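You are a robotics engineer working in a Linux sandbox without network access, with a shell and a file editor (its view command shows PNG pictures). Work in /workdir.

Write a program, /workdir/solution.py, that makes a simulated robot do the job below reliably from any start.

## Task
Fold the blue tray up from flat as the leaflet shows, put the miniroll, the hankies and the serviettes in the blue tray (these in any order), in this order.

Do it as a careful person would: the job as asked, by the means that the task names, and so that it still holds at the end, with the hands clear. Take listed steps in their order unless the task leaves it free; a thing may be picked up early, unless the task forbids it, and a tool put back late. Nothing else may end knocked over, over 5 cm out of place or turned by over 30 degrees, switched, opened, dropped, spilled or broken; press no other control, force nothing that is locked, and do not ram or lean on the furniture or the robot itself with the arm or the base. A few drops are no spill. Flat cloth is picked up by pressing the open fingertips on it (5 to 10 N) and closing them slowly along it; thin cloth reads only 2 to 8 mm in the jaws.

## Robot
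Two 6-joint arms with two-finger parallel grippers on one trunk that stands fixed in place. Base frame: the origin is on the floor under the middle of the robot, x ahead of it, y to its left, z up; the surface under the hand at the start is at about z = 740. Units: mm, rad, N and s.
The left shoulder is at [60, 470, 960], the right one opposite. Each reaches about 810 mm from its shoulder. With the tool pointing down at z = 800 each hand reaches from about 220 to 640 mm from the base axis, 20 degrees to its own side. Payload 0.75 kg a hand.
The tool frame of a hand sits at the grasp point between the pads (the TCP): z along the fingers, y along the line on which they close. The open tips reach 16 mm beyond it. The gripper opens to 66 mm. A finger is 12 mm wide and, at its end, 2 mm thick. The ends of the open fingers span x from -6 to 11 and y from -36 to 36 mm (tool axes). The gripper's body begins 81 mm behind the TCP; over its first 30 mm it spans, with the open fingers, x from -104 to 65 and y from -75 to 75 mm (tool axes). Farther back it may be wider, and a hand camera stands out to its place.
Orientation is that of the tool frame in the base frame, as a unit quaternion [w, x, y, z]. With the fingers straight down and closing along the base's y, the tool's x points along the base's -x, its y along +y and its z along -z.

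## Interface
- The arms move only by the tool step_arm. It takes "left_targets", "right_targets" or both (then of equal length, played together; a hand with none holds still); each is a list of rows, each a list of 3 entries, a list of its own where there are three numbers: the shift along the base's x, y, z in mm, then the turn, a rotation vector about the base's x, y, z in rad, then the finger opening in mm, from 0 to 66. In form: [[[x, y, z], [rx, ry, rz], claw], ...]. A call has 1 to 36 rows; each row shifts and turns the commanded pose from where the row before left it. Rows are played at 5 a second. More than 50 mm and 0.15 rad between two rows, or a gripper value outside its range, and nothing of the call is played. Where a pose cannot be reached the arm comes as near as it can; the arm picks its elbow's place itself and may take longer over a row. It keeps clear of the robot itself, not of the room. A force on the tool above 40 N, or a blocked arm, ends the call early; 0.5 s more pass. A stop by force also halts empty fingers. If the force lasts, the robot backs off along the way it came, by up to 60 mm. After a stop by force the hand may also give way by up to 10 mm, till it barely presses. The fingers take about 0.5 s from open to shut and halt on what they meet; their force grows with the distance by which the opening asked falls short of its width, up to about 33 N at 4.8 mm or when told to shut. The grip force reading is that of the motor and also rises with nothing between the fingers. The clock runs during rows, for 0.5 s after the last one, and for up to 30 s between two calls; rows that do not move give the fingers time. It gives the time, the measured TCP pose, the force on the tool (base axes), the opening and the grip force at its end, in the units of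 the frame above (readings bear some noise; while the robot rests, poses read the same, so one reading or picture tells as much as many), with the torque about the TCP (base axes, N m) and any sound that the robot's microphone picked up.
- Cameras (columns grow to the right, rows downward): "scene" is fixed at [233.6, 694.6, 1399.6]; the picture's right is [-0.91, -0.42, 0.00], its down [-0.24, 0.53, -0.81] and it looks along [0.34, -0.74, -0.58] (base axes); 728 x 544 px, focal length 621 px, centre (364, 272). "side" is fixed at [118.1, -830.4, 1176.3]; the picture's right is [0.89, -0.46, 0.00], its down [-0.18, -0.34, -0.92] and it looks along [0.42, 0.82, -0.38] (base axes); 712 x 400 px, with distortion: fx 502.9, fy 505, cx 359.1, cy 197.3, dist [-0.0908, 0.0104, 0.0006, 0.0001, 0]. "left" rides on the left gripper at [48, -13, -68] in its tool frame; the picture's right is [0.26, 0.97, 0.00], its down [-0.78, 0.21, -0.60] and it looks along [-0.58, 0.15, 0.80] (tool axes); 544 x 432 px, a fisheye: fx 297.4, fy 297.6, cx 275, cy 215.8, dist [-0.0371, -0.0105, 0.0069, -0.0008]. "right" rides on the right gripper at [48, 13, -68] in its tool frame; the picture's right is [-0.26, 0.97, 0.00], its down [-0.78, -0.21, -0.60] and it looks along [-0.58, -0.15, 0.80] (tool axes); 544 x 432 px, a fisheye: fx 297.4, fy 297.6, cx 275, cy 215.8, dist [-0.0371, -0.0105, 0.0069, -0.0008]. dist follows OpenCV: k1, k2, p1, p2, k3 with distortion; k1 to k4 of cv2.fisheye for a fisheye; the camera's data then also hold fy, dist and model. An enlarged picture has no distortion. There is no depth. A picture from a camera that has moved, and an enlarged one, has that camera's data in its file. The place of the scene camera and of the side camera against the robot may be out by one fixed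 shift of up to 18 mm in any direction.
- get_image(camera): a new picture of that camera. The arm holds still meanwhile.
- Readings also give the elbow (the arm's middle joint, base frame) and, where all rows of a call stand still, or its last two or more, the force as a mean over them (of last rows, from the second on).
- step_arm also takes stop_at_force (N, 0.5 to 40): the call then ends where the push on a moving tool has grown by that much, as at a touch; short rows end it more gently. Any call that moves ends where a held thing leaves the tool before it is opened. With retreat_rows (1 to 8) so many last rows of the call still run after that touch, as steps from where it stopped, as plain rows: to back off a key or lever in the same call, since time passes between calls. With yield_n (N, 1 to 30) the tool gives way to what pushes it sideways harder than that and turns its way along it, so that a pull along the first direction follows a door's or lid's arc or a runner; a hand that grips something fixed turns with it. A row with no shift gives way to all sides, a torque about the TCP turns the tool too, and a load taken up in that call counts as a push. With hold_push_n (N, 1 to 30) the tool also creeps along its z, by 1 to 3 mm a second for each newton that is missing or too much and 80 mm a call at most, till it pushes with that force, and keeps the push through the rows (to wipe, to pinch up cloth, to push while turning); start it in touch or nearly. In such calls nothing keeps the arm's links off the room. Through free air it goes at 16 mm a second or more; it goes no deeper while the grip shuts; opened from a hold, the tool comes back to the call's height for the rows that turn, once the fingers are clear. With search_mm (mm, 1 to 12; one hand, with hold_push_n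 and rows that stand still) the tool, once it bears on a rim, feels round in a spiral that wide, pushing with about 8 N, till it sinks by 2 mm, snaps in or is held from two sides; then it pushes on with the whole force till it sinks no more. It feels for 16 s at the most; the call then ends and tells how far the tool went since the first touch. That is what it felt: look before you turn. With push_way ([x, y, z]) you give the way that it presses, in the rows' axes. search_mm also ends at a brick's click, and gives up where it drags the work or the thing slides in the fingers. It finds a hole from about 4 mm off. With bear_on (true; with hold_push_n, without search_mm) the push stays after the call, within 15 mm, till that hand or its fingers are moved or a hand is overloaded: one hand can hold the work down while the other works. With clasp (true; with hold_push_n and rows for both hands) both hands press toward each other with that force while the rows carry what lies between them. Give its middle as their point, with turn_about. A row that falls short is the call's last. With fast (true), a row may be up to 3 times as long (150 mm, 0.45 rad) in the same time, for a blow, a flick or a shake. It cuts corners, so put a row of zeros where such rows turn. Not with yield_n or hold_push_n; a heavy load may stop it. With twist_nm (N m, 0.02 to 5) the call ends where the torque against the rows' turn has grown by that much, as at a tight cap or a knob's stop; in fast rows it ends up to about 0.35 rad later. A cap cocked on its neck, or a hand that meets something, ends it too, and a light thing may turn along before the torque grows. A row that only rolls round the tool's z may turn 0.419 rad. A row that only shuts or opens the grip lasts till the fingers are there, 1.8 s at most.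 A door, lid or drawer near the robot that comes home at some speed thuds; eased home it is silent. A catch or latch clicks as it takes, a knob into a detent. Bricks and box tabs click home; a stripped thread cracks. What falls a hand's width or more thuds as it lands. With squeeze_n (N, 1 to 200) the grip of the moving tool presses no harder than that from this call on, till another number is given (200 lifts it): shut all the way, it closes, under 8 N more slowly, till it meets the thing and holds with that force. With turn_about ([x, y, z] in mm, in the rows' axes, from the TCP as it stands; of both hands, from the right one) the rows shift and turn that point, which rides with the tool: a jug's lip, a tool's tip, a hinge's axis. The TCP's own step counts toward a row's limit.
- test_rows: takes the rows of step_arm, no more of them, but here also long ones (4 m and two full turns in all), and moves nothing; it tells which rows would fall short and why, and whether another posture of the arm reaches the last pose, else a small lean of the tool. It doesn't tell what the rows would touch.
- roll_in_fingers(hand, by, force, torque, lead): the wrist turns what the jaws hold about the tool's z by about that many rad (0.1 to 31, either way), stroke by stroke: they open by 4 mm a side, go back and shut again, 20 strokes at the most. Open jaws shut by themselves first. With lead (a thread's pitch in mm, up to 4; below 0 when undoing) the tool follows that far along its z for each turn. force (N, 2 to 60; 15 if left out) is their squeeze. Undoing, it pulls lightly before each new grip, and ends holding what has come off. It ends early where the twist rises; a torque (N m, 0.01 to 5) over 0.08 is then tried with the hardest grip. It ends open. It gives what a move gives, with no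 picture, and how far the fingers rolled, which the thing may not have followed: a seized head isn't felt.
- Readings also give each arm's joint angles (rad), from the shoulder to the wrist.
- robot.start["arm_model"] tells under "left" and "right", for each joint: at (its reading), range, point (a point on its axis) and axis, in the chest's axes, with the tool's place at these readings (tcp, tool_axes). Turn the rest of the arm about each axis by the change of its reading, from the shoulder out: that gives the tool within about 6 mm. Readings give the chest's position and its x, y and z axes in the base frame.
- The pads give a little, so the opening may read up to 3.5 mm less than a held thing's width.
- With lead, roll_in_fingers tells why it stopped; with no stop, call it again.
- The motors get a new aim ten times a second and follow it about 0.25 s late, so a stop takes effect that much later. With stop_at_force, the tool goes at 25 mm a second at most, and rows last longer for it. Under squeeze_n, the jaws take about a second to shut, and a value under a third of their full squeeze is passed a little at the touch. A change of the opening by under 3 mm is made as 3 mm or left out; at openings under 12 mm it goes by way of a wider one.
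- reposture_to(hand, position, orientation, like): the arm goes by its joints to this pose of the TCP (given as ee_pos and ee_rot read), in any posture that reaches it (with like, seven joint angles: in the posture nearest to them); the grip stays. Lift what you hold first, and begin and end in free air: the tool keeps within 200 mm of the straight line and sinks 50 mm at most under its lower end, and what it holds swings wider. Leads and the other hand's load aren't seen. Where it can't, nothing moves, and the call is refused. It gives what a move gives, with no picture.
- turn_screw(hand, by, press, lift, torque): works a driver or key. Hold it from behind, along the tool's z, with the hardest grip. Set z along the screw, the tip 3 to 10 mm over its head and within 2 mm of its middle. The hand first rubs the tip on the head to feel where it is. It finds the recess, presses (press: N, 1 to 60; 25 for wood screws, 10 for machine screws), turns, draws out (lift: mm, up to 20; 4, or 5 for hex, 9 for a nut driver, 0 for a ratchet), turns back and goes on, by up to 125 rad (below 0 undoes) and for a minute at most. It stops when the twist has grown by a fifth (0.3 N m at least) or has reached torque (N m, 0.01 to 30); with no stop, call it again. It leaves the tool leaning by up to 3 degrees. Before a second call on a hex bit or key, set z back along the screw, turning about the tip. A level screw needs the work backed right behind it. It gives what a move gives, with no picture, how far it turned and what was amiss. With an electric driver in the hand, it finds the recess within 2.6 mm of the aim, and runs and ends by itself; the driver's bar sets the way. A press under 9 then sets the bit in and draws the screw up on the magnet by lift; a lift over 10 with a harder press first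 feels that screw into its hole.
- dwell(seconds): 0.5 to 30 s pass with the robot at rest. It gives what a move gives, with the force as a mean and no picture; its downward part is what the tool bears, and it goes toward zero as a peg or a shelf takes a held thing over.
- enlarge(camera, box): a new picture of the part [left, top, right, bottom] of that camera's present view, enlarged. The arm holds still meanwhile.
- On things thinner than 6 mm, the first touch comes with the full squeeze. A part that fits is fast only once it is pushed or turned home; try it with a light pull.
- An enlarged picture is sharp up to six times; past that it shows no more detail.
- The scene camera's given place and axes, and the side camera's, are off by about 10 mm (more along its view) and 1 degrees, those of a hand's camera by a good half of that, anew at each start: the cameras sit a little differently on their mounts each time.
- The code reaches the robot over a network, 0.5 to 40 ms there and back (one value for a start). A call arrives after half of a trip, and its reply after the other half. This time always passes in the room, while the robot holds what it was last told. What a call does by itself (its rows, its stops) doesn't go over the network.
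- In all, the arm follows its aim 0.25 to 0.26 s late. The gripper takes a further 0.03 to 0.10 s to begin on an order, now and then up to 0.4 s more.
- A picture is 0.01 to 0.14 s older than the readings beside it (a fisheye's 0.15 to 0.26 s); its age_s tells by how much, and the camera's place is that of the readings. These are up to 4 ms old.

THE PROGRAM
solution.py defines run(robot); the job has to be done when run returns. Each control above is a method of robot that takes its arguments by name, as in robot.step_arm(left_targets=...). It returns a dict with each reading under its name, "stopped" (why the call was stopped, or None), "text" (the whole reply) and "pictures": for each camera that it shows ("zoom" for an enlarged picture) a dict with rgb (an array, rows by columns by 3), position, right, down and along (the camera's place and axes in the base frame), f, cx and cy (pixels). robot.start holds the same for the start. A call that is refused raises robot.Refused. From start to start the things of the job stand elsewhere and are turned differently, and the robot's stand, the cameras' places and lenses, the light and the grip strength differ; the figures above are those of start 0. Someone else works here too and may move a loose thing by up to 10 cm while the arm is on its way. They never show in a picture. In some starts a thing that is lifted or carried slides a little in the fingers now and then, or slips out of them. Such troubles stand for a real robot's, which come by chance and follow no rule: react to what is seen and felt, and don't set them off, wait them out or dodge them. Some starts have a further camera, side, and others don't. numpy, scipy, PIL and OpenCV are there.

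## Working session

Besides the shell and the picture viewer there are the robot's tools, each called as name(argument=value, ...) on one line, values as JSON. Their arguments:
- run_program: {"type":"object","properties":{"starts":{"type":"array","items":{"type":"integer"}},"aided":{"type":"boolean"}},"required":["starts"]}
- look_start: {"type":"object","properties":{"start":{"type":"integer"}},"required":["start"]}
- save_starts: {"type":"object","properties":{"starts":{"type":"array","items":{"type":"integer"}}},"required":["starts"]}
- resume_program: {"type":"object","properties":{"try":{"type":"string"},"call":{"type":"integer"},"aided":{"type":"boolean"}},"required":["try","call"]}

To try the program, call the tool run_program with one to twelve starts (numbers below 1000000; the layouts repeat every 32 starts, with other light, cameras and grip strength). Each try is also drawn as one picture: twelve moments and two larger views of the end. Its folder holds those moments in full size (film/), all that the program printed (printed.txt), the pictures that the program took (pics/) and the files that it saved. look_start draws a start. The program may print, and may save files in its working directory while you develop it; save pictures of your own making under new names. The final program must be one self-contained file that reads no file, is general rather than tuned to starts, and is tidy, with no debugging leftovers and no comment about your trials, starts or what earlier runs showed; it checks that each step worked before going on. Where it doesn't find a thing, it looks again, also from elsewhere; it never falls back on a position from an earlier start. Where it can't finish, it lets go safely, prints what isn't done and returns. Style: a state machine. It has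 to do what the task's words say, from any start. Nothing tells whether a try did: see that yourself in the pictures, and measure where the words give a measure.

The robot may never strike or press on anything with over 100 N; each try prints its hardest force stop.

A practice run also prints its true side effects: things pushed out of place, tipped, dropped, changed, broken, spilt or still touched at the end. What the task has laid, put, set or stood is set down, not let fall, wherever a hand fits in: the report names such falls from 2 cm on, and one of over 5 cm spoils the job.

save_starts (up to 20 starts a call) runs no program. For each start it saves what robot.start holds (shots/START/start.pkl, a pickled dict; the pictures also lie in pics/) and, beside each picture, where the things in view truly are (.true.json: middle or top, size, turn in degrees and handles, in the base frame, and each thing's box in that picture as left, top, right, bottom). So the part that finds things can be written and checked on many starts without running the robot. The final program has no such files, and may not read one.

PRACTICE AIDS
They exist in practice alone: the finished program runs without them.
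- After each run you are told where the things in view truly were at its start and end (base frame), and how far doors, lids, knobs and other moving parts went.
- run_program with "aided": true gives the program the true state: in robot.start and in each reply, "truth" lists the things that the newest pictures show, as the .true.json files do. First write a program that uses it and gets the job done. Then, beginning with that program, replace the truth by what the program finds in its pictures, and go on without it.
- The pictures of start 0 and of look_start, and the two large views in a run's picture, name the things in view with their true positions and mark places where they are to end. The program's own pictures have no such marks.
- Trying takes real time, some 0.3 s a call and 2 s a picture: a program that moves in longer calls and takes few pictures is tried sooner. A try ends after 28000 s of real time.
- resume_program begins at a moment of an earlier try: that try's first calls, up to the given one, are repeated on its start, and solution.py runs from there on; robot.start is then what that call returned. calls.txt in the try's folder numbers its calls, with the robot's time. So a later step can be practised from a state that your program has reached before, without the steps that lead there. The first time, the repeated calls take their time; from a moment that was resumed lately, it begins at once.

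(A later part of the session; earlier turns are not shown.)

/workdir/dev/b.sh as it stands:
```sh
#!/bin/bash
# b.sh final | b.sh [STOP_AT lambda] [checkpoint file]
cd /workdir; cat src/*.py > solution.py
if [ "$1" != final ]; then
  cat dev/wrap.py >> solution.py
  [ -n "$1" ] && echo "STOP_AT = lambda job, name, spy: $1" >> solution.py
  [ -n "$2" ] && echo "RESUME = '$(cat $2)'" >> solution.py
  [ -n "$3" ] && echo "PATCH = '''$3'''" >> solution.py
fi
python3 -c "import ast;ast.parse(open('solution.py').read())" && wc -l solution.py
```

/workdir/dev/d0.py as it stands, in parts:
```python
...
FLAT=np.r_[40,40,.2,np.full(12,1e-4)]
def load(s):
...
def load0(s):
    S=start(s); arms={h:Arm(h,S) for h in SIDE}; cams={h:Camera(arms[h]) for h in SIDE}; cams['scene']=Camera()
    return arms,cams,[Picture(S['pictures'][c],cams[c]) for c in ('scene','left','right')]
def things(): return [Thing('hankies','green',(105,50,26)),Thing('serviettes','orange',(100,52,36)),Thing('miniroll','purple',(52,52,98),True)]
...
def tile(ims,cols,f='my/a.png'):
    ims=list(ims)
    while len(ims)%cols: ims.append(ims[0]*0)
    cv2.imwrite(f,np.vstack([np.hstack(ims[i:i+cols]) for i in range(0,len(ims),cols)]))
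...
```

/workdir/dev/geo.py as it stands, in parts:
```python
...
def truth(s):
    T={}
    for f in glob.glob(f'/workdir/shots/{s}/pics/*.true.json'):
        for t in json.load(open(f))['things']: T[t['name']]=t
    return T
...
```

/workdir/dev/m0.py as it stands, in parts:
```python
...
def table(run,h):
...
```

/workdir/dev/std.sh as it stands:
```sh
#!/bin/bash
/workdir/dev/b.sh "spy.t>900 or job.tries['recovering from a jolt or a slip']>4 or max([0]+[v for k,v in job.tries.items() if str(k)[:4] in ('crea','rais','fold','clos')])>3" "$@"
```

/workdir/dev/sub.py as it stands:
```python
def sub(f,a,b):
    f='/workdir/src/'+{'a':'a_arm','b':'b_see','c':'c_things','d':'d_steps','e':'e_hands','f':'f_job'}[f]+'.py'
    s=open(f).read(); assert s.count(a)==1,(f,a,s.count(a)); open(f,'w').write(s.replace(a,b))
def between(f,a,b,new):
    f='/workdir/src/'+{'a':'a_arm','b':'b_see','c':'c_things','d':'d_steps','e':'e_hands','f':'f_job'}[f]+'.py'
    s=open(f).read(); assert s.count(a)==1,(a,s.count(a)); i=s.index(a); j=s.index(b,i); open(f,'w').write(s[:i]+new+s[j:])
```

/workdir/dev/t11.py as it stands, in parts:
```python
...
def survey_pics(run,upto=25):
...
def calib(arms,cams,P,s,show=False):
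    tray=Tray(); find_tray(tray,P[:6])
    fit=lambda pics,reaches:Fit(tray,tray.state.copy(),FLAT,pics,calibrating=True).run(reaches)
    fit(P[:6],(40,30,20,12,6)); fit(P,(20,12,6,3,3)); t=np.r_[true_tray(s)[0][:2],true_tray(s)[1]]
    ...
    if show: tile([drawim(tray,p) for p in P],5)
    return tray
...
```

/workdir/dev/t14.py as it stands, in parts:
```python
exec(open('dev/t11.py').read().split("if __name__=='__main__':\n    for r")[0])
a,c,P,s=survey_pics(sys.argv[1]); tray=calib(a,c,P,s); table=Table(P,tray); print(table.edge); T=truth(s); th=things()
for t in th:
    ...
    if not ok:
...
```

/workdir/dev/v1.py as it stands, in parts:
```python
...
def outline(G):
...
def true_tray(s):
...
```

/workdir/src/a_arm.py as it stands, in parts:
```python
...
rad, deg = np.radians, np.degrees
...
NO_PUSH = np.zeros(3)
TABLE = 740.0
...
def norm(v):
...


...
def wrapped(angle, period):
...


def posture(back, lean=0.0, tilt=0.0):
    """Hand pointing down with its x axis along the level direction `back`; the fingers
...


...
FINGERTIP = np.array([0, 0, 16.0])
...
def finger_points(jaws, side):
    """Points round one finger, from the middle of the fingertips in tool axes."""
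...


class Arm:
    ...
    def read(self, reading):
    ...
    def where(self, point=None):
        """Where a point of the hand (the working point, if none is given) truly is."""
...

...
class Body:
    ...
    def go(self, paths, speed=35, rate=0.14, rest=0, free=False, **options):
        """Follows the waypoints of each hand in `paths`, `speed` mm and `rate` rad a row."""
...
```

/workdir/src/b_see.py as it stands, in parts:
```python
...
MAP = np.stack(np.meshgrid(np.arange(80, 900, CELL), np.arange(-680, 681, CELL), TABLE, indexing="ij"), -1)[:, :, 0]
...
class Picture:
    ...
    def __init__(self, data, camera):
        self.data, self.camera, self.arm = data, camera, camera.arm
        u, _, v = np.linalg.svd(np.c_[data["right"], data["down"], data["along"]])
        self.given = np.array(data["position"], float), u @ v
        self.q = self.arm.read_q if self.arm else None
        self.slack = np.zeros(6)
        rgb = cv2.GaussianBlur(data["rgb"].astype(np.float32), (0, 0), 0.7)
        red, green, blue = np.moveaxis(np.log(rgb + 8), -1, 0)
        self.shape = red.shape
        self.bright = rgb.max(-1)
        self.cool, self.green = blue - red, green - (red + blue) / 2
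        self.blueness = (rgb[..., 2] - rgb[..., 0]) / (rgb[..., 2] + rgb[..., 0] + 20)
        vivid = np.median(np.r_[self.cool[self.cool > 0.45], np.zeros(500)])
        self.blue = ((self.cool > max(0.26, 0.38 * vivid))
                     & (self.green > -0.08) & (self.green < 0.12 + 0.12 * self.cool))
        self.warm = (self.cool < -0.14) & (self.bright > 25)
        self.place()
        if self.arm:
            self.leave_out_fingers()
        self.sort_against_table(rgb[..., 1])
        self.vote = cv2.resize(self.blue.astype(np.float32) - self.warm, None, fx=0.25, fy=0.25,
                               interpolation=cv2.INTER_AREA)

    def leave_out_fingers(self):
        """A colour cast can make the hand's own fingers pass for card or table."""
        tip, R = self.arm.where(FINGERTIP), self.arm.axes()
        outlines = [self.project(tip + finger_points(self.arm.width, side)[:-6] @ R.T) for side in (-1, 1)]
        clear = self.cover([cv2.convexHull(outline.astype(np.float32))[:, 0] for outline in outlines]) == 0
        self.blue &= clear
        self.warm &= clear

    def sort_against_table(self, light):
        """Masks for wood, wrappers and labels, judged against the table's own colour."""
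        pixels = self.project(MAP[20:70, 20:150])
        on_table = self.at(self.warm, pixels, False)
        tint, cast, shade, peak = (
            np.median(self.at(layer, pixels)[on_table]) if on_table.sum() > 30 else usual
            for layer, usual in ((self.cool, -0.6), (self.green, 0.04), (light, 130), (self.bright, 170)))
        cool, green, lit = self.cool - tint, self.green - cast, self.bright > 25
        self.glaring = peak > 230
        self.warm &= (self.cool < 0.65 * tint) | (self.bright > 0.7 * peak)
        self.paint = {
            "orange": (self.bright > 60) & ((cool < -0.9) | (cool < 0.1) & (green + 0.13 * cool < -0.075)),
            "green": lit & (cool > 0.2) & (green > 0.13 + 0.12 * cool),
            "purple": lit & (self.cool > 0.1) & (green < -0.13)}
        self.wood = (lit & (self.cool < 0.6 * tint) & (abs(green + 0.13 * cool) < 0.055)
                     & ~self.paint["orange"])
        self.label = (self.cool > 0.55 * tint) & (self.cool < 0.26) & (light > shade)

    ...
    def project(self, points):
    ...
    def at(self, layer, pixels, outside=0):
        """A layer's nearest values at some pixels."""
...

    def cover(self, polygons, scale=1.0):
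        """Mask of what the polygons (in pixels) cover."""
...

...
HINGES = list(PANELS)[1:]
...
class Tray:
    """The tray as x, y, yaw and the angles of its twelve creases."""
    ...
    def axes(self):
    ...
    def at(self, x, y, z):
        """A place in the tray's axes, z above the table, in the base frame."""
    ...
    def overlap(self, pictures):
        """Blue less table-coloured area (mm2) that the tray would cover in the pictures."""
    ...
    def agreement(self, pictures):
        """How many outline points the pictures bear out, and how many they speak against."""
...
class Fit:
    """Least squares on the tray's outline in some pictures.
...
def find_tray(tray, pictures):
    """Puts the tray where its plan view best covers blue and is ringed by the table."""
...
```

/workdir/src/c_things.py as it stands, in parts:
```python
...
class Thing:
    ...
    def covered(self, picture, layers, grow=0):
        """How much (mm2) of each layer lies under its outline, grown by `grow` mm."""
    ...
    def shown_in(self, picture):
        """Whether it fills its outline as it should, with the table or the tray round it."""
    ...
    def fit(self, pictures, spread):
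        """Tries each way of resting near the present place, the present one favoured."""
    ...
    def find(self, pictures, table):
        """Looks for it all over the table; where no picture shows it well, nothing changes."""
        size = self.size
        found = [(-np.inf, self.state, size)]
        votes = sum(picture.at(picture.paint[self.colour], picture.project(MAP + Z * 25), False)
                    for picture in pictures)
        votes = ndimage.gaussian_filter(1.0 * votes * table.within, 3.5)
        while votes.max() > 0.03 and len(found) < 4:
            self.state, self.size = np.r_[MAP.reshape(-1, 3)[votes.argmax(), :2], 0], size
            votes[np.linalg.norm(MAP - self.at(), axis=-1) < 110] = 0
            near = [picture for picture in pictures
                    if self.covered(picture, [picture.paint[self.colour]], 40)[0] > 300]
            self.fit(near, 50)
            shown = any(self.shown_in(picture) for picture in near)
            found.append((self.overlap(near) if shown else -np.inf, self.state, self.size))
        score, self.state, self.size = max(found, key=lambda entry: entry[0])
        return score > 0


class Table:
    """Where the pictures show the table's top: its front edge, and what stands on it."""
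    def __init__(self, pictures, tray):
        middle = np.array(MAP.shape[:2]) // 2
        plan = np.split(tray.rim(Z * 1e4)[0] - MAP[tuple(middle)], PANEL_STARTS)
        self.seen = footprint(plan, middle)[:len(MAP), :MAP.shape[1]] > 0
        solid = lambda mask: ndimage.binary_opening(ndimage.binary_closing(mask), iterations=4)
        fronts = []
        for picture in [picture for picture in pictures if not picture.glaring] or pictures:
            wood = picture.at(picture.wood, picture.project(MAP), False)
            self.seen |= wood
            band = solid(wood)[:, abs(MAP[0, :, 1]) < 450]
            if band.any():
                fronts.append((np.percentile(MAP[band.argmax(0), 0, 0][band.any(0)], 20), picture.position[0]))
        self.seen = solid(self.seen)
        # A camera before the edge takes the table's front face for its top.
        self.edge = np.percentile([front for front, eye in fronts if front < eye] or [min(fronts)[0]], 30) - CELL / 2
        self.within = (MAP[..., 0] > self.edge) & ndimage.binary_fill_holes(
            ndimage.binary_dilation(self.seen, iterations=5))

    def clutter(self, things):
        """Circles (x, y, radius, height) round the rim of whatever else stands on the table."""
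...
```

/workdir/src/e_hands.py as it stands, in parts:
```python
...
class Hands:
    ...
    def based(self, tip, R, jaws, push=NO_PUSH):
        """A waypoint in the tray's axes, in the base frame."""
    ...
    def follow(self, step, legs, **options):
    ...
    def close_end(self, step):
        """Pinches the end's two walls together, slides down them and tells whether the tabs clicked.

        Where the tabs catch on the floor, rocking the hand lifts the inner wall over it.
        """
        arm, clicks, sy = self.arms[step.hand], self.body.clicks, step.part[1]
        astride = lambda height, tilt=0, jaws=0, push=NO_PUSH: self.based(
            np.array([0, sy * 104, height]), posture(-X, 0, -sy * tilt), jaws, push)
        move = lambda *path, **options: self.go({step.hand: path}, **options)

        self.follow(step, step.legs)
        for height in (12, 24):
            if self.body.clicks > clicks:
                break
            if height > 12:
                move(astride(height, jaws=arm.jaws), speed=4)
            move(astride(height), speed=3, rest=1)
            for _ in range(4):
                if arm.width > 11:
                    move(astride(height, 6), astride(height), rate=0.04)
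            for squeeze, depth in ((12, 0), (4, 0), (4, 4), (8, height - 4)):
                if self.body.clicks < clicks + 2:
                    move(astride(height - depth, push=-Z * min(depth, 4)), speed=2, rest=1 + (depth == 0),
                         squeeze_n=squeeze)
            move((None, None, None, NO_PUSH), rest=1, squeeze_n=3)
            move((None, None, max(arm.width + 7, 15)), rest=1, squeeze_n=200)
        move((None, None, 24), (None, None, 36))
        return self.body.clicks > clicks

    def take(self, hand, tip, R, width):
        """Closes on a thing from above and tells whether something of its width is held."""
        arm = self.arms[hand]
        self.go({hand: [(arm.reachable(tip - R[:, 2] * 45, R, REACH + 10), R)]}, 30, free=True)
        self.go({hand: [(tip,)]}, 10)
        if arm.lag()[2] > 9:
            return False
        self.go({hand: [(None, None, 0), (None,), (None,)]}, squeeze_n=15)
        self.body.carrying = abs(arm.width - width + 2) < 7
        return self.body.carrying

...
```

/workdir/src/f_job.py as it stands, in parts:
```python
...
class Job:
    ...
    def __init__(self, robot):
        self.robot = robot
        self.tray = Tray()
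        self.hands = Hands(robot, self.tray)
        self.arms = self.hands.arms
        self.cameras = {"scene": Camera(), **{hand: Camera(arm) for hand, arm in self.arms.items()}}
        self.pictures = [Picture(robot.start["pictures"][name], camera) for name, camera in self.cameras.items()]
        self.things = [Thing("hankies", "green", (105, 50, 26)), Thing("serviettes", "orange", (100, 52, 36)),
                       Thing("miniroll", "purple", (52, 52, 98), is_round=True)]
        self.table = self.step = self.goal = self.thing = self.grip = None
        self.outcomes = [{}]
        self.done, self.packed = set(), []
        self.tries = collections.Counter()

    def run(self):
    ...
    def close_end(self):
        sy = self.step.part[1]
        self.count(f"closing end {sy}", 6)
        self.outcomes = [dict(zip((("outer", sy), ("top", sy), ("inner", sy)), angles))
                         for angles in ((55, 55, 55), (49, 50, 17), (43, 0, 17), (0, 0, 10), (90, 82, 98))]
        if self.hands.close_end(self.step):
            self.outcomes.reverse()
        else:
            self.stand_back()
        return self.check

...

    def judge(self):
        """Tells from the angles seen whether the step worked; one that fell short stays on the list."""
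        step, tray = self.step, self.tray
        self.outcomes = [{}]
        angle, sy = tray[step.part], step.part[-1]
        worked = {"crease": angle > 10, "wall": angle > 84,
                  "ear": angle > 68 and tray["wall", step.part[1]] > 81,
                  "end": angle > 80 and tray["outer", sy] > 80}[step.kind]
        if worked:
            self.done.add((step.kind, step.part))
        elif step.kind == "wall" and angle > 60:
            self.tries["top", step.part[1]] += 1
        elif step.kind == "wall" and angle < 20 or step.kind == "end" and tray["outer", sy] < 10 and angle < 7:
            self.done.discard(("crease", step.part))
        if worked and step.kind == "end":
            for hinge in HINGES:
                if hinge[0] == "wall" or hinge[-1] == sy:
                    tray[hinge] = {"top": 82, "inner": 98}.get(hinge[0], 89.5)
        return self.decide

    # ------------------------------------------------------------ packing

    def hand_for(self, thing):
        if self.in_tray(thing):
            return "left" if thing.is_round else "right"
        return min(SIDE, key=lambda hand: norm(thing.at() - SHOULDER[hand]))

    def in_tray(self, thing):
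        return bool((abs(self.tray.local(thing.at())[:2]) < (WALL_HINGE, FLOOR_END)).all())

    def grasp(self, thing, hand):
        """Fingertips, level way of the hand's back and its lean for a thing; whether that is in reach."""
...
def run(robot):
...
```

View /workdir/my/a.png

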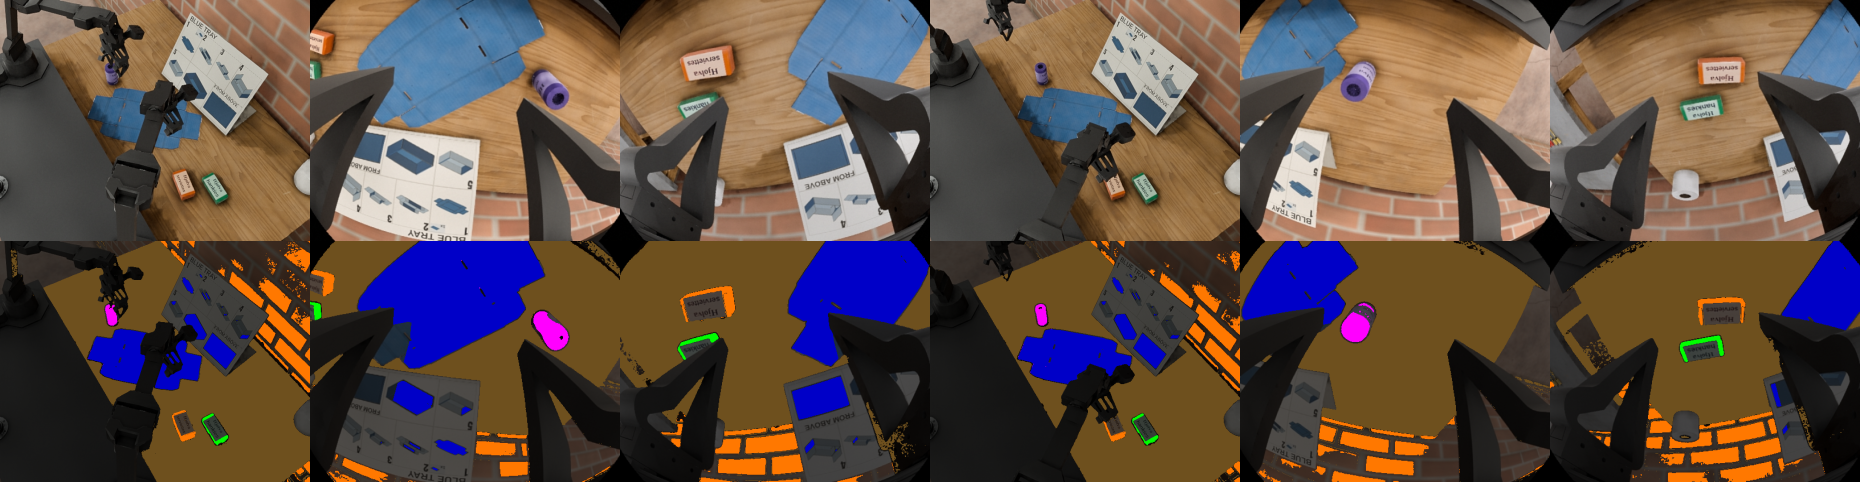

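```bash
cd /workdir; python3 - <<'E'
exec(open('dev/sub.py').read())
sub('c','while votes.max() > 0.03 and len(found) < 4:','while votes.max() > 0.03:')
sub('c','''                    if self.covered(picture, [picture.paint[self.colour]], 40)[0] > 300]
            self.fit(near, 50)
            shown = any(self.shown_in(picture) for picture in near)
            found.append((self.overlap(near) if shown else -np.inf, self.state, self.size))
''','''                    if 300 < self.covered(picture, [picture.paint[self.colour]], 40)[0] < 9000]
            if near:
                self.fit(near, 50)
            if any(self.shown_in(picture) for picture in near):
                found.append((self.overlap(near), self.state, self.size))
''')
between('e','''        """Pinches the end's two walls together''','''    def take(''','''        """Pinches the end's two walls together and slides down them, till the tabs click and once more.

        Where the tabs catch on the floor, rocking the hand lifts the inner wall over it.
        """
        arm, sy = self.arms[step.hand], step.part[1]
        astride = lambda height, tilt=0, jaws=0, push=NO_PUSH: self.based(
            np.array([0, sy * 104, height]), posture(-X, 0, -sy * tilt), jaws, push)
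        move = lambda *path, **options: self.go({step.hand: path}, **options)

        self.follow(step, step.legs)
        for height in (12, 24):
            if height > 12:
                move(astride(height, jaws=arm.jaws), speed=4)
            move(astride(height), speed=3, rest=1)
            for _ in range(4):
                if arm.width > 11:
                    move(astride(height, 6), astride(height), rate=0.04)
            for squeeze, depth in ((12, 0), (4, 0), (4, 4), (8, height - 5)):
                if self.body.clicks < 2 or depth > 10:
                    move(astride(height - depth, push=-Z * min(depth, 4)), speed=2, rest=1 + (depth == 0),
                         squeeze_n=squeeze)
            move((None, None, None, NO_PUSH), rest=1, squeeze_n=3)
            move((None, None, max(arm.width + 7, 15)), rest=1, squeeze_n=200)
        move((None, None, 24), (None, None, 36))

''')
sub('f','''        if self.hands.close_end(self.step):
            self.outcomes.reverse()
''','''        self.hands.body.clicks = self.clicks[sy]
        try:
            self.hands.close_end(self.step)
        finally:
            self.clicks[sy] = self.hands.body.clicks
        if self.clicks[sy]:
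            self.outcomes.reverse()
''')
sub('f','''        self.tries = collections.Counter()
''','''        self.tries, self.clicks = collections.Counter(), collections.Counter()
''')
between('f','''    def judge(self):''','''    # ------------------------------------------------------------ packing''','''    def judge(self):
        """Tells from the angles seen whether the step worked; one that fell short stays on the list."""
        step, tray = self.step, self.tray
        self.outcomes = [{}]
        angle, side = tray[step.part], step.part[1]
        if step.kind == "end":
            return self.judge_end
        if {"crease": angle > 10, "wall": angle > 84, "ear": angle > 68 and tray["wall", side] > 81}[step.kind]:
            self.done.add((step.kind, step.part))
        elif step.kind == "wall" and angle > 60:
            self.tries["top", side] += 1
        elif step.kind == "wall" and angle < 20:
            self.done.discard(("crease", step.part))
        return self.decide

    def judge_end(self):
        """An end that is not locked springs open; one that stands without both clicks is pressed again."""
        tray, sy = self.tray, self.step.part[1]
        if tray["outer", sy] > 78:
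            for hinge in HINGES:
                if hinge[0] == "wall" or hinge[-1] == sy:
                    tray[hinge] = {"top": 86, "inner": 94}.get(hinge[0], 89)
            if self.clicks[sy] > 1 or self.tries[f"closing end {sy}"] > 2:
                self.done.add(("end", self.step.part))
        else:
            self.clicks[sy] = 0
            if tray["outer", sy] < 10 and tray["inner", sy] < 7:
                self.done.discard(("crease", self.step.part))
        return self.decide

''')
sub('f','(90, 82, 98))]','(90, 86, 94))]')
E
time python3 dev/t14.py 056_start83; python3 dev/t14.py 055_start51; cat dev/t5.py | head -30; ls runs/056_start33/ck_*
```

```text
19 20 err [ 9.0 -0.8  0.3] agree (990, 0) [-0.2  0.4 -0.7  0.5 -1.8 -0.7] [ 0.6 -0.3  0.2 -1.3 -3.3  1.8]
178.4
hankies True [10.8 -1.6] (105, 50, 26)
serviettes True [ 9.0 -0.8] (100, 52, 36)
miniroll True [ 6.7  0.3] (52, 52, 98)
19 20 err [ 8.5 -1.1  0.2] agree (1088, 0) [-0.2  0.2 -0.7  0.5 -1.6 -1.4] [ 0.6 -0.3  0.3 -1.1 -3.3  2.5]
172.0
hankies True [ 9.6 -1.0] (105, 50, 26)
serviettes True [ 8.2 -0.8] (100, 52, 36)
miniroll True [ 6.9 -0.3] (52, 52, 98)
exec(open('dev/d0.py').read())
for n,s in enumerate([6,13,22,30,11]+list(range(32))):
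    full=n<5
    arms,cams,P=(load(s) if full else load0(s))[:3]; t=Tray(); find_tray(t,P[:3])
    Fit(t,t.state.copy(),FLAT,P[:7],True).run((40,30,20,12,6,3))
    if full: Fit(t,t.state.copy(),FLAT,P,True).run((20,12,6,3,3))
    t0=time.time(); tb=Table(P,t); th=things(); T=truth(s); o='%2d edge %d'%(s,tb.edge); bad=full
    for k in th:
        ok=k.find(P[:5],tb); g=T[k.name]; bad|=not ok or k.size!=k.rests[0] or norm(k.state[:2]-g['centre'][:2])>16
        o+=' | %s %s %s%s'%(k.name[:3],k.state[:2]-g['centre'][:2],'%.0f'%wrapped(deg(k.state[2])-g['yaw'],180) if not k.is_round else '','' if k.size==k.rests[0] else ' REST') if ok else ' | %s ---'%k.name[:3]
    if bad: print(o,'%.1f'%(time.time()-t0))
    pickle.dump((t.state,tb.edge,tb.clutter(th),[k.state for k in th]),open(f'my/lay{s}.pkl','wb')) if (full or s not in (6,13,22,30,11)) else 0
runs/056_start33/ck_025.txt
runs/056_start33/ck_048.txt
runs/056_start33/ck_066.txt
runs/056_start33/ck_091.txt
runs/056_start33/ck_109.txt
runs/056_start33/ck_121.txt
runs/056_start33/ck_144.txt
runs/056_start33/ck_163.txt
runs/056_start33/ck_182.txt
runs/056_start33/ck_200.txt
runs/056_start33/ck_212.txt
runs/056_start33/ck_230.txt
runs/056_start33/ck_242.txt
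runs/056_start33/ck_259.txt
runs/056_start33/ck_286.txt
runs/056_start33/ck_313.txt
runs/056_start33/ck_345.txt
real	0m11.180s
user	0m11.805s
sys	0m0.117s
```

save_starts(starts=[200,201,202,203,204,205,206,207,208,209,210,211,212,213,214,215,216,217,218,219])

```text
shots/200: start.pkl, pics/000_scene.true.json, pics/000_right.true.json, pics/000_left.true.json, pics/000_side.true.json
shots/201: start.pkl, pics/000_scene.true.json, pics/000_right.true.json, pics/000_left.true.json, pics/000_side.true.json
shots/202: start.pkl, pics/000_scene.true.json, pics/000_right.true.json, pics/000_left.true.json, pics/000_side.true.json
shots/203: start.pkl, pics/000_scene.true.json, pics/000_right.true.json, pics/000_left.true.json, pics/000_side.true.json
shots/204: start.pkl, pics/000_scene.true.json, pics/000_right.true.json, pics/000_left.true.json, pics/000_side.true.json
shots/205: start.pkl, pics/000_scene.true.json, pics/000_right.true.json, pics/000_left.true.json, pics/000_side.true.json
shots/206: start.pkl, pics/000_scene.true.json, pics/000_right.true.json, pics/000_left.true.json, pics/000_side.true.json
shots/207: start.pkl, pics/000_scene.true.json, pics/000_right.true.json, pics/000_left.true.json, pics/000_side.true.json
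shots/208: start.pkl, pics/000_scene.true.json, pics/000_right.true.json, pics/000_left.true.json, pics/000_side.true.json
shots/209: start.pkl, pics/000_scene.true.json, pics/000_right.true.json, pics/000_left.true.json, pics/000_side.true.json
shots/210: start.pkl, pics/000_scene.true.json, pics/000_right.true.json, pics/000_left.true.json, pics/000_side.true.json
shots/211: start.pkl, pics/000_scene.true.json, pics/000_right.true.json, pics/000_left.true.json, pics/000_side.true.json
shots/212: start.pkl, pics/000_scene.true.json, pics/000_right.true.json, pics/000_left.true.json, pics/000_side.true.json
shots/213: start.pkl, pics/000_scene.true.json, pics/000_right.true.json, pics/000_left.true.json, pics/000_side.true.json
shots/214: start.pkl, pics/000_scene.true.json, pics/000_right.true.json, pics/000_left.true.json, pics/000_side.true.json
shots/215: start.pkl, pics/000_scene.true.json, pics/000_right.true.json, pics/000_left.true.json, pics/000_side.true.json
shots/216: start.pkl, pics/000_scene.true.json, pics/000_right.true.json, pics/000_left.true.json, pics/000_side.true.json
shots/217: start.pkl, pics/000_scene.true.json, pics/000_right.true.json, pics/000_left.true.json, pics/000_side.true.json
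shots/218: start.pkl, pics/000_scene.true.json, pics/000_right.true.json, pics/000_left.true.json, pics/000_side.true.json
shots/219: start.pkl, pics/000_scene.true.json, pics/000_right.true.json, pics/000_left.true.json, pics/000_side.true.json
```

save_starts(starts=[220,221,222,223,224,225,226,227,228,229,230,231,232,233,234,235,236,237,238,239])

```text
shots/220: start.pkl, pics/000_scene.true.json, pics/000_right.true.json, pics/000_left.true.json, pics/000_side.true.json
shots/221: start.pkl, pics/000_scene.true.json, pics/000_right.true.json, pics/000_left.true.json, pics/000_side.true.json
shots/222: start.pkl, pics/000_scene.true.json, pics/000_right.true.json, pics/000_left.true.json, pics/000_side.true.json
shots/223: start.pkl, pics/000_scene.true.json, pics/000_right.true.json, pics/000_left.true.json, pics/000_side.true.json
shots/224: start.pkl, pics/000_scene.true.json, pics/000_right.true.json, pics/000_left.true.json, pics/000_side.true.json
shots/225: start.pkl, pics/000_scene.true.json, pics/000_right.true.json, pics/000_left.true.json, pics/000_side.true.json
shots/226: start.pkl, pics/000_scene.true.json, pics/000_right.true.json, pics/000_left.true.json, pics/000_side.true.json
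shots/227: start.pkl, pics/000_scene.true.json, pics/000_right.true.json, pics/000_left.true.json, pics/000_side.true.json
shots/228: start.pkl, pics/000_scene.true.json, pics/000_right.true.json, pics/000_left.true.json, pics/000_side.true.json
shots/229: start.pkl, pics/000_scene.true.json, pics/000_right.true.json, pics/000_left.true.json, pics/000_side.true.json
shots/230: start.pkl, pics/000_scene.true.json, pics/000_right.true.json, pics/000_left.true.json, pics/000_side.true.json
shots/231: start.pkl, pics/000_scene.true.json, pics/000_right.true.json, pics/000_left.true.json, pics/000_side.true.json
shots/232: start.pkl, pics/000_scene.true.json, pics/000_right.true.json, pics/000_left.true.json, pics/000_side.true.json
shots/233: start.pkl, pics/000_scene.true.json, pics/000_right.true.json, pics/000_left.true.json, pics/000_side.true.json
shots/234: start.pkl, pics/000_scene.true.json, pics/000_right.true.json, pics/000_left.true.json, pics/000_side.true.json
shots/235: start.pkl, pics/000_scene.true.json, pics/000_right.true.json, pics/000_left.true.json, pics/000_side.true.json
shots/236: start.pkl, pics/000_scene.true.json, pics/000_right.true.json, pics/000_left.true.json, pics/000_side.true.json
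shots/237: start.pkl, pics/000_scene.true.json, pics/000_right.true.json, pics/000_left.true.json, pics/000_side.true.json
shots/238: start.pkl, pics/000_scene.true.json, pics/000_right.true.json, pics/000_left.true.json, pics/000_side.true.json
shots/239: start.pkl, pics/000_scene.true.json, pics/000_right.true.json, pics/000_left.true.json, pics/000_side.true.json
```

save_starts(starts=[240,241,242,243,244,245,246,247,248,249,250,251,252,253,254,255,256,257,258,259])

```text
shots/240: start.pkl, pics/000_scene.true.json, pics/000_right.true.json, pics/000_left.true.json, pics/000_side.true.json
shots/241: start.pkl, pics/000_scene.true.json, pics/000_right.true.json, pics/000_left.true.json, pics/000_side.true.json
shots/242: start.pkl, pics/000_scene.true.json, pics/000_right.true.json, pics/000_left.true.json, pics/000_side.true.json
shots/243: start.pkl, pics/000_scene.true.json, pics/000_right.true.json, pics/000_left.true.json, pics/000_side.true.json
shots/244: start.pkl, pics/000_scene.true.json, pics/000_right.true.json, pics/000_left.true.json, pics/000_side.true.json
shots/245: start.pkl, pics/000_scene.true.json, pics/000_right.true.json, pics/000_left.true.json, pics/000_side.true.json
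shots/246: start.pkl, pics/000_scene.true.json, pics/000_right.true.json, pics/000_left.true.json, pics/000_side.true.json
shots/247: start.pkl, pics/000_scene.true.json, pics/000_right.true.json, pics/000_left.true.json, pics/000_side.true.json
shots/248: start.pkl, pics/000_scene.true.json, pics/000_right.true.json, pics/000_left.true.json, pics/000_side.true.json
shots/249: start.pkl, pics/000_scene.true.json, pics/000_right.true.json, pics/000_left.true.json, pics/000_side.true.json
shots/250: start.pkl, pics/000_scene.true.json, pics/000_right.true.json, pics/000_left.true.json, pics/000_side.true.json
shots/251: start.pkl, pics/000_scene.true.json, pics/000_right.true.json, pics/000_left.true.json, pics/000_side.true.json
shots/252: start.pkl, pics/000_scene.true.json, pics/000_right.true.json, pics/000_left.true.json, pics/000_side.true.json
shots/253: start.pkl, pics/000_scene.true.json, pics/000_right.true.json, pics/000_left.true.json, pics/000_side.true.json
shots/254: start.pkl, pics/000_scene.true.json, pics/000_right.true.json, pics/000_left.true.json, pics/000_side.true.json
shots/255: start.pkl, pics/000_scene.true.json, pics/000_right.true.json, pics/000_left.true.json, pics/000_side.true.json
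shots/256: start.pkl, pics/000_scene.true.json, pics/000_right.true.json, pics/000_left.true.json, pics/000_side.true.json
shots/257: start.pkl, pics/000_scene.true.json, pics/000_right.true.json, pics/000_left.true.json, pics/000_side.true.json
shots/258: start.pkl, pics/000_scene.true.json, pics/000_right.true.json, pics/000_left.true.json, pics/000_side.true.json
shots/259: start.pkl, pics/000_scene.true.json, pics/000_right.true.json, pics/000_left.true.json, pics/000_side.true.json
```

save_starts(starts=[260,261,262,263,264,265,266,267,268,269,270,271,272,273,274,275,276,277,278,279])

```text
shots/260: start.pkl, pics/000_scene.true.json, pics/000_right.true.json, pics/000_left.true.json, pics/000_side.true.json
shots/261: start.pkl, pics/000_scene.true.json, pics/000_right.true.json, pics/000_left.true.json, pics/000_side.true.json
shots/262: start.pkl, pics/000_scene.true.json, pics/000_right.true.json, pics/000_left.true.json, pics/000_side.true.json
shots/263: start.pkl, pics/000_scene.true.json, pics/000_right.true.json, pics/000_left.true.json, pics/000_side.true.json
shots/264: start.pkl, pics/000_scene.true.json, pics/000_right.true.json, pics/000_left.true.json, pics/000_side.true.json
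shots/265: start.pkl, pics/000_scene.true.json, pics/000_right.true.json, pics/000_left.true.json, pics/000_side.true.json
shots/266: start.pkl, pics/000_scene.true.json, pics/000_right.true.json, pics/000_left.true.json, pics/000_side.true.json
shots/267: start.pkl, pics/000_scene.true.json, pics/000_right.true.json, pics/000_left.true.json, pics/000_side.true.json
shots/268: start.pkl, pics/000_scene.true.json, pics/000_right.true.json, pics/000_left.true.json, pics/000_side.true.json
shots/269: start.pkl, pics/000_scene.true.json, pics/000_right.true.json, pics/000_left.true.json, pics/000_side.true.json
shots/270: start.pkl, pics/000_scene.true.json, pics/000_right.true.json, pics/000_left.true.json, pics/000_side.true.json
shots/271: start.pkl, pics/000_scene.true.json, pics/000_right.true.json, pics/000_left.true.json, pics/000_side.true.json
shots/272: start.pkl, pics/000_scene.true.json, pics/000_right.true.json, pics/000_left.true.json, pics/000_side.true.json
shots/273: start.pkl, pics/000_scene.true.json, pics/000_right.true.json, pics/000_left.true.json, pics/000_side.true.json
shots/274: start.pkl, pics/000_scene.true.json, pics/000_right.true.json, pics/000_left.true.json, pics/000_side.true.json
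shots/275: start.pkl, pics/000_scene.true.json, pics/000_right.true.json, pics/000_left.true.json, pics/000_side.true.json
shots/276: start.pkl, pics/000_scene.true.json, pics/000_right.true.json, pics/000_left.true.json, pics/000_side.true.json
shots/277: start.pkl, pics/000_scene.true.json, pics/000_right.true.json, pics/000_left.true.json, pics/000_side.true.json
shots/278: start.pkl, pics/000_scene.true.json, pics/000_right.true.json, pics/000_left.true.json, pics/000_side.true.json
shots/279: start.pkl, pics/000_scene.true.json, pics/000_right.true.json, pics/000_left.true.json, pics/000_side.true.json
```

```bash
cd /workdir; nproc; cat > dev/t15.py <<'E'
exec(open('dev/d0.py').read())
from multiprocessing import Pool
def one(s):
    cv2.setNumThreads(1)
    arms,cams,P=load0(s); t=Tray(); find_tray(t,P)
    Fit(t,t.state.copy(),FLAT,P,True).run((40,30,20,12,6,3)); c,y=true_tray(s); e=np.r_[t.state[:2]-c[:2],wrapped(deg(t.state[2]-y),180)]
    t0=time.time(); tb=Table(P,t); th=things(); T=truth(s); g,b=t.agreement(P); o='%3d L%d %s ag %d/%d edge %d'%(s,s%32,e,g,b,tb.edge); bad=norm(e)>20 or b>.05*g or g<80
    for k in th:
        ok=k.find(P,tb); g=T.get(k.name)
        if g is None: o+=' | %s unseen%s'%(k.name[:3],' FOUND' if ok else ''); bad|=ok; continue
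        d=k.state[:2]-g['centre'][:2]-e[:2]; a=0 if k.is_round else wrapped(deg(k.state[2])-g['yaw'],180)
        bad|=not ok or k.size!=k.rests[0] or norm(d)>16 or abs(a)>12
        o+=' | %s %s %.0f%s'%(k.name[:3],d,a,'' if k.size==k.rests[0] else ' REST') if ok else ' | %s ---'%k.name[:3]
    pickle.dump((t.state,tb.edge,tb.clutter(th),[k.state for k in th],[k.known for k in th]),open(f'my/lay{s}.pkl','wb')) if s>=200 else 0
    return s,bad,o+' %.1fs'%(time.time()-t0),tb.edge-e[0]
if __name__=='__main__':
    S=eval(sys.argv[1]); E={}
    with Pool(4) as p:
        for s,bad,o,edge in p.imap(one,S):
            E.setdefault(s%32,[]).append(int(edge))
            if bad: print(o,flush=True)
    print({k:E[k] for k in sorted(E)})
E
OMP_NUM_THREADS=1 OPENBLAS_NUM_THREADS=1 python3 dev/t15.py "list(range(32))+list(range(200,280))"
```

```text
2
  0 L0 [-4.9 -6.6  0.2] ag 253/0 edge 252 | han [ 3.0 -2.0] 0 | ser [ 1.5 -1.7] 1 | min [ 16.3 -17.3] 0 REST 4.3s
 22 L22 [ 3.6  0.7 -0.2] ag 228/0 edge 292 | han [-0.1 -3.8] -0 | ser [14.4 -6.1] -84 | min [ 3.0  0.2] 0 4.0s
204 L12 [10.9 -1.3 -0.6] ag 244/0 edge 220 | han [-2.7 -2.6] -1 | ser [-5.9 -1.0] -1 | min --- 5.8s
225 L1 [-1.0 -2.0  0.4] ag 256/0 edge 254 | han [ 2.3 -0.1] 1 | ser [ 2.1  0.4] 1 | min --- 3.2s
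233 L9 [ 7.4  3.2  0.0] ag 190/0 edge 296 | han [ 2.4  1.7] 0 | ser [-0.6 -0.8] -0 | min --- 4.8s
257 L1 [-0.1 -2.1 -0.4] ag 257/0 edge 254 | han [-2.3 -0.6] 0 | ser [-2.2 -2.4] -0 | min --- 3.4s
258 L2 [-1.2 -9.4  0.2] ag 205/0 edge 212 | han [ 3.7 -0.5] 0 | ser [ 2.1  0.2] 0 | min --- 5.9s
262 L6 [ 2.4 -1.8 -0.2] ag 215/0 edge 332 | han [-0.2 -1.5] -0 | ser [-1.2  0.8] -1 | min --- 3.0s
266 L10 [-4.4  2.4  0.3] ag 216/0 edge 301 | han [ 2.6  1.7] 1 | ser [ 0.7 -0.6] -0 | min --- 4.4s
271 L15 [ 1.5  2.0  0.5] ag 250/0 edge 212 | han [ 3.7 -1.8] 1 | ser [ 1.1 -0.3] 2 | min [ 10.3  48.5] 0 REST 5.0s
{0: [256, 272, 264], 1: [258, 255, 254], 2: [222, 249, 213], 3: [279, 265, 256], 4: [262, 259, 265], 5: [258, 255, 258], 6: [364, 303, 329], 7: [310, 300, 304], 8: [258, 255, 259, 261], 9: [257, 258, 289, 260], 10: [257, 259, 259, 305], 11: [206, 205, 214, 219], 12: [220, 209, 208, 206], 13: [259, 256, 258, 257], 14: [203, 211, 212, 259], 15: [214, 232, 207, 210], 16: [255, 258, 292, 254], 17: [169, 183, 174, 186], 18: [256, 257, 259, 258], 19: [171, 202, 178, 169], 20: [212, 207, 210, 209], 21: [257, 336, 253, 338], 22: [288, 310, 278, 308], 23: [207, 209, 263, 258], 24: [260, 285, 259], 25: [257, 257, 261], 26: [231, 210, 219], 27: [262, 223, 205], 28: [256, 255, 259], 29: [172, 172, 164], 30: [212, 219, 208], 31: [310, 259, 276]}
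```

```bash
cd /workdir; python3 - <<'E'
exec(open('dev/d0.py').read())
ims=[]
for s in (21,213,245,262):
    a,c,P=load0(s); t=Tray(); find_tray(t,P); Fit(t,t.state.copy(),FLAT,P,True).run((40,30,20,12,6,3)); tb=Table(P,t)
    for p in P:
        im=p.data['rgb'].copy(); im[p.wood]=(im[p.wood]*[.8,1.15,.8]).clip(0,255)
        for x,col in ((tb.edge,(255,0,0)),):
            px=p.project(np.array([(x,y,TABLE) for y in range(-500,501,20)],float)); cv2.polylines(im,[px.astype(np.int32)],False,col,2)
        ims.append(cv2.resize(im,(310,246),interpolation=cv2.INTER_AREA)[...,::-1])
tile(ims,6)
E
```

```text
(no output)
```

View /workdir/my/a.png

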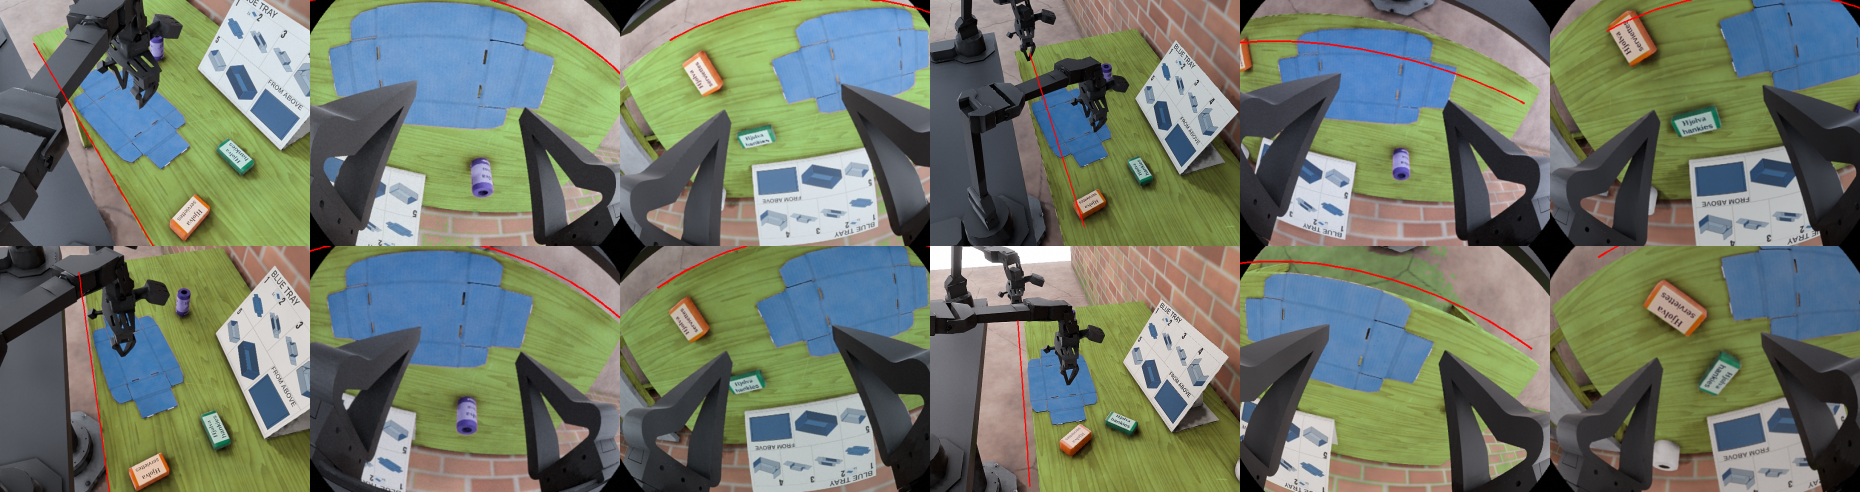

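```bash
cd /workdir; python3 - <<'E'
exec(open('dev/sub.py').read())
between('c','''        fronts = []
''','''        self.within = ''','''        fronts = np.zeros(len(MAP))
        for picture in [picture for picture in pictures if not picture.glaring] or pictures:
            pixels = picture.project(MAP)
            wood, floor = (picture.at(layer, pixels, False) for layer in (picture.wood, picture.floor))
            self.seen |= wood
            begins = floor[:-5] & floor[1:-4] & wood[3:-2] & wood[4:-1] & wood[5:]
            # A camera before the edge takes the table's front face for its top.
            fronts[2:-3] += begins.sum(1) * np.where(MAP[2:-3, 0, 0] < picture.position[0], 1, 0.3)
        self.seen = solid(self.seen)
        self.edge = MAP[ndimage.gaussian_filter1d(fronts, 1)[:44].argmax(), 0, 0]
''')
sub('b','''        self.label = ''','''        self.floor = lit & (abs(self.cool) < -0.6 * tint) & self.clear
        self.label = ''')
sub('b','''        if self.arm:
            self.leave_out_fingers()
''','''        self.clear = self.beside_fingers()
        self.blue &= self.clear
        self.warm &= self.clear
''')
between('b','''    def leave_out_fingers(self):''','''    def sort_against_table''','''    def beside_fingers(self):
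        """Mask without the hand's own fingers, which a colour cast can make pass for card or table."""
        if not self.arm:
            return np.ones(self.shape, bool)
        tip, R = self.arm.where(FINGERTIP), self.arm.axes()
        outlines = [self.project(tip + finger_points(self.arm.width, side)[:-6] @ R.T) for side in (-1, 1)]
        return self.cover([cv2.convexHull(outline.astype(np.float32))[:, 0] for outline in outlines]) == 0

''')
E
cat > dev/t16.py <<'E'
exec(open('dev/t11.py').read().split("if __name__=='__main__':\n    for r")[0])
E={}
for s in list(range(32))+list(range(200,280)):
    arms,cams,P=load0(s); t=Tray(); find_tray(t,P); Fit(t,t.state.copy(),FLAT,P,True).run((40,20,12,6)); c,y=true_tray(s)
    E.setdefault(s%32,[]).append(int(Table(P,t).edge-t.state[0]+c[0]))
print({k:E[k] for k in sorted(E)})
for r in '055_start51,056_start83,056_start33,055_start66,054_start34,054_start38,6,13,22,30,11'.split(','):
    a=survey_pics(r) if '_' in r else (*load(int(r)),int(r)); t=calib(*a); print('   edge',Table(a[2],t).edge-t.state[0]+true_tray(a[3])[0][0])
E
python3 dev/t16.py | cut -c1-1200 | grep -v err
```

```text
{0: [260, 261, 263], 1: [259, 257, 256], 2: [209, 206, 208], 3: [256, 258, 259], 4: [262, 255, 263], 5: [254, 257, 262], 6: [359, 355, 357], 7: [306, 303, 310], 8: [253, 259, 255, 257], 9: [259, 254, 256, 256], 10: [261, 260, 255, 252], 11: [210, 209, 209, 211], 12: [215, 205, 212, 208], 13: [261, 260, 257, 261], 14: [207, 207, 211, 212], 15: [213, 207, 215, 214], 16: [259, 259, 248, 258], 17: [171, 203, 173, 180], 18: [259, 261, 255, 262], 19: [175, 244, 178, 163], 20: [208, 211, 209, 208], 21: [259, 260, 255, 256], 22: [308, 312, 302, 304], 23: [211, 205, 212, 203], 24: [264, 257, 255], 25: [261, 261, 257], 26: [211, 214, 208], 27: [211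, 204, 209], 28: [261, 257, 264], 29: [168, 168, 164], 30: [208, 216, 204], 31: [306, 303, 304]}
   edge 167.45386287280525
   edge 166.9669833652029
   edge 255.9387529650532
   edge 213.39064473970325
   edge 206.6206083847087
   edge 356.5212110082299
   edge 363.6958831669765
   edge 261.70409311120517
   edge 312.5820484613321
   edge 208.52925462645948
   edge 210.16927582093382
```

```bash
cd /workdir; dev/std.sh
```

```text
1902 solution.py
```

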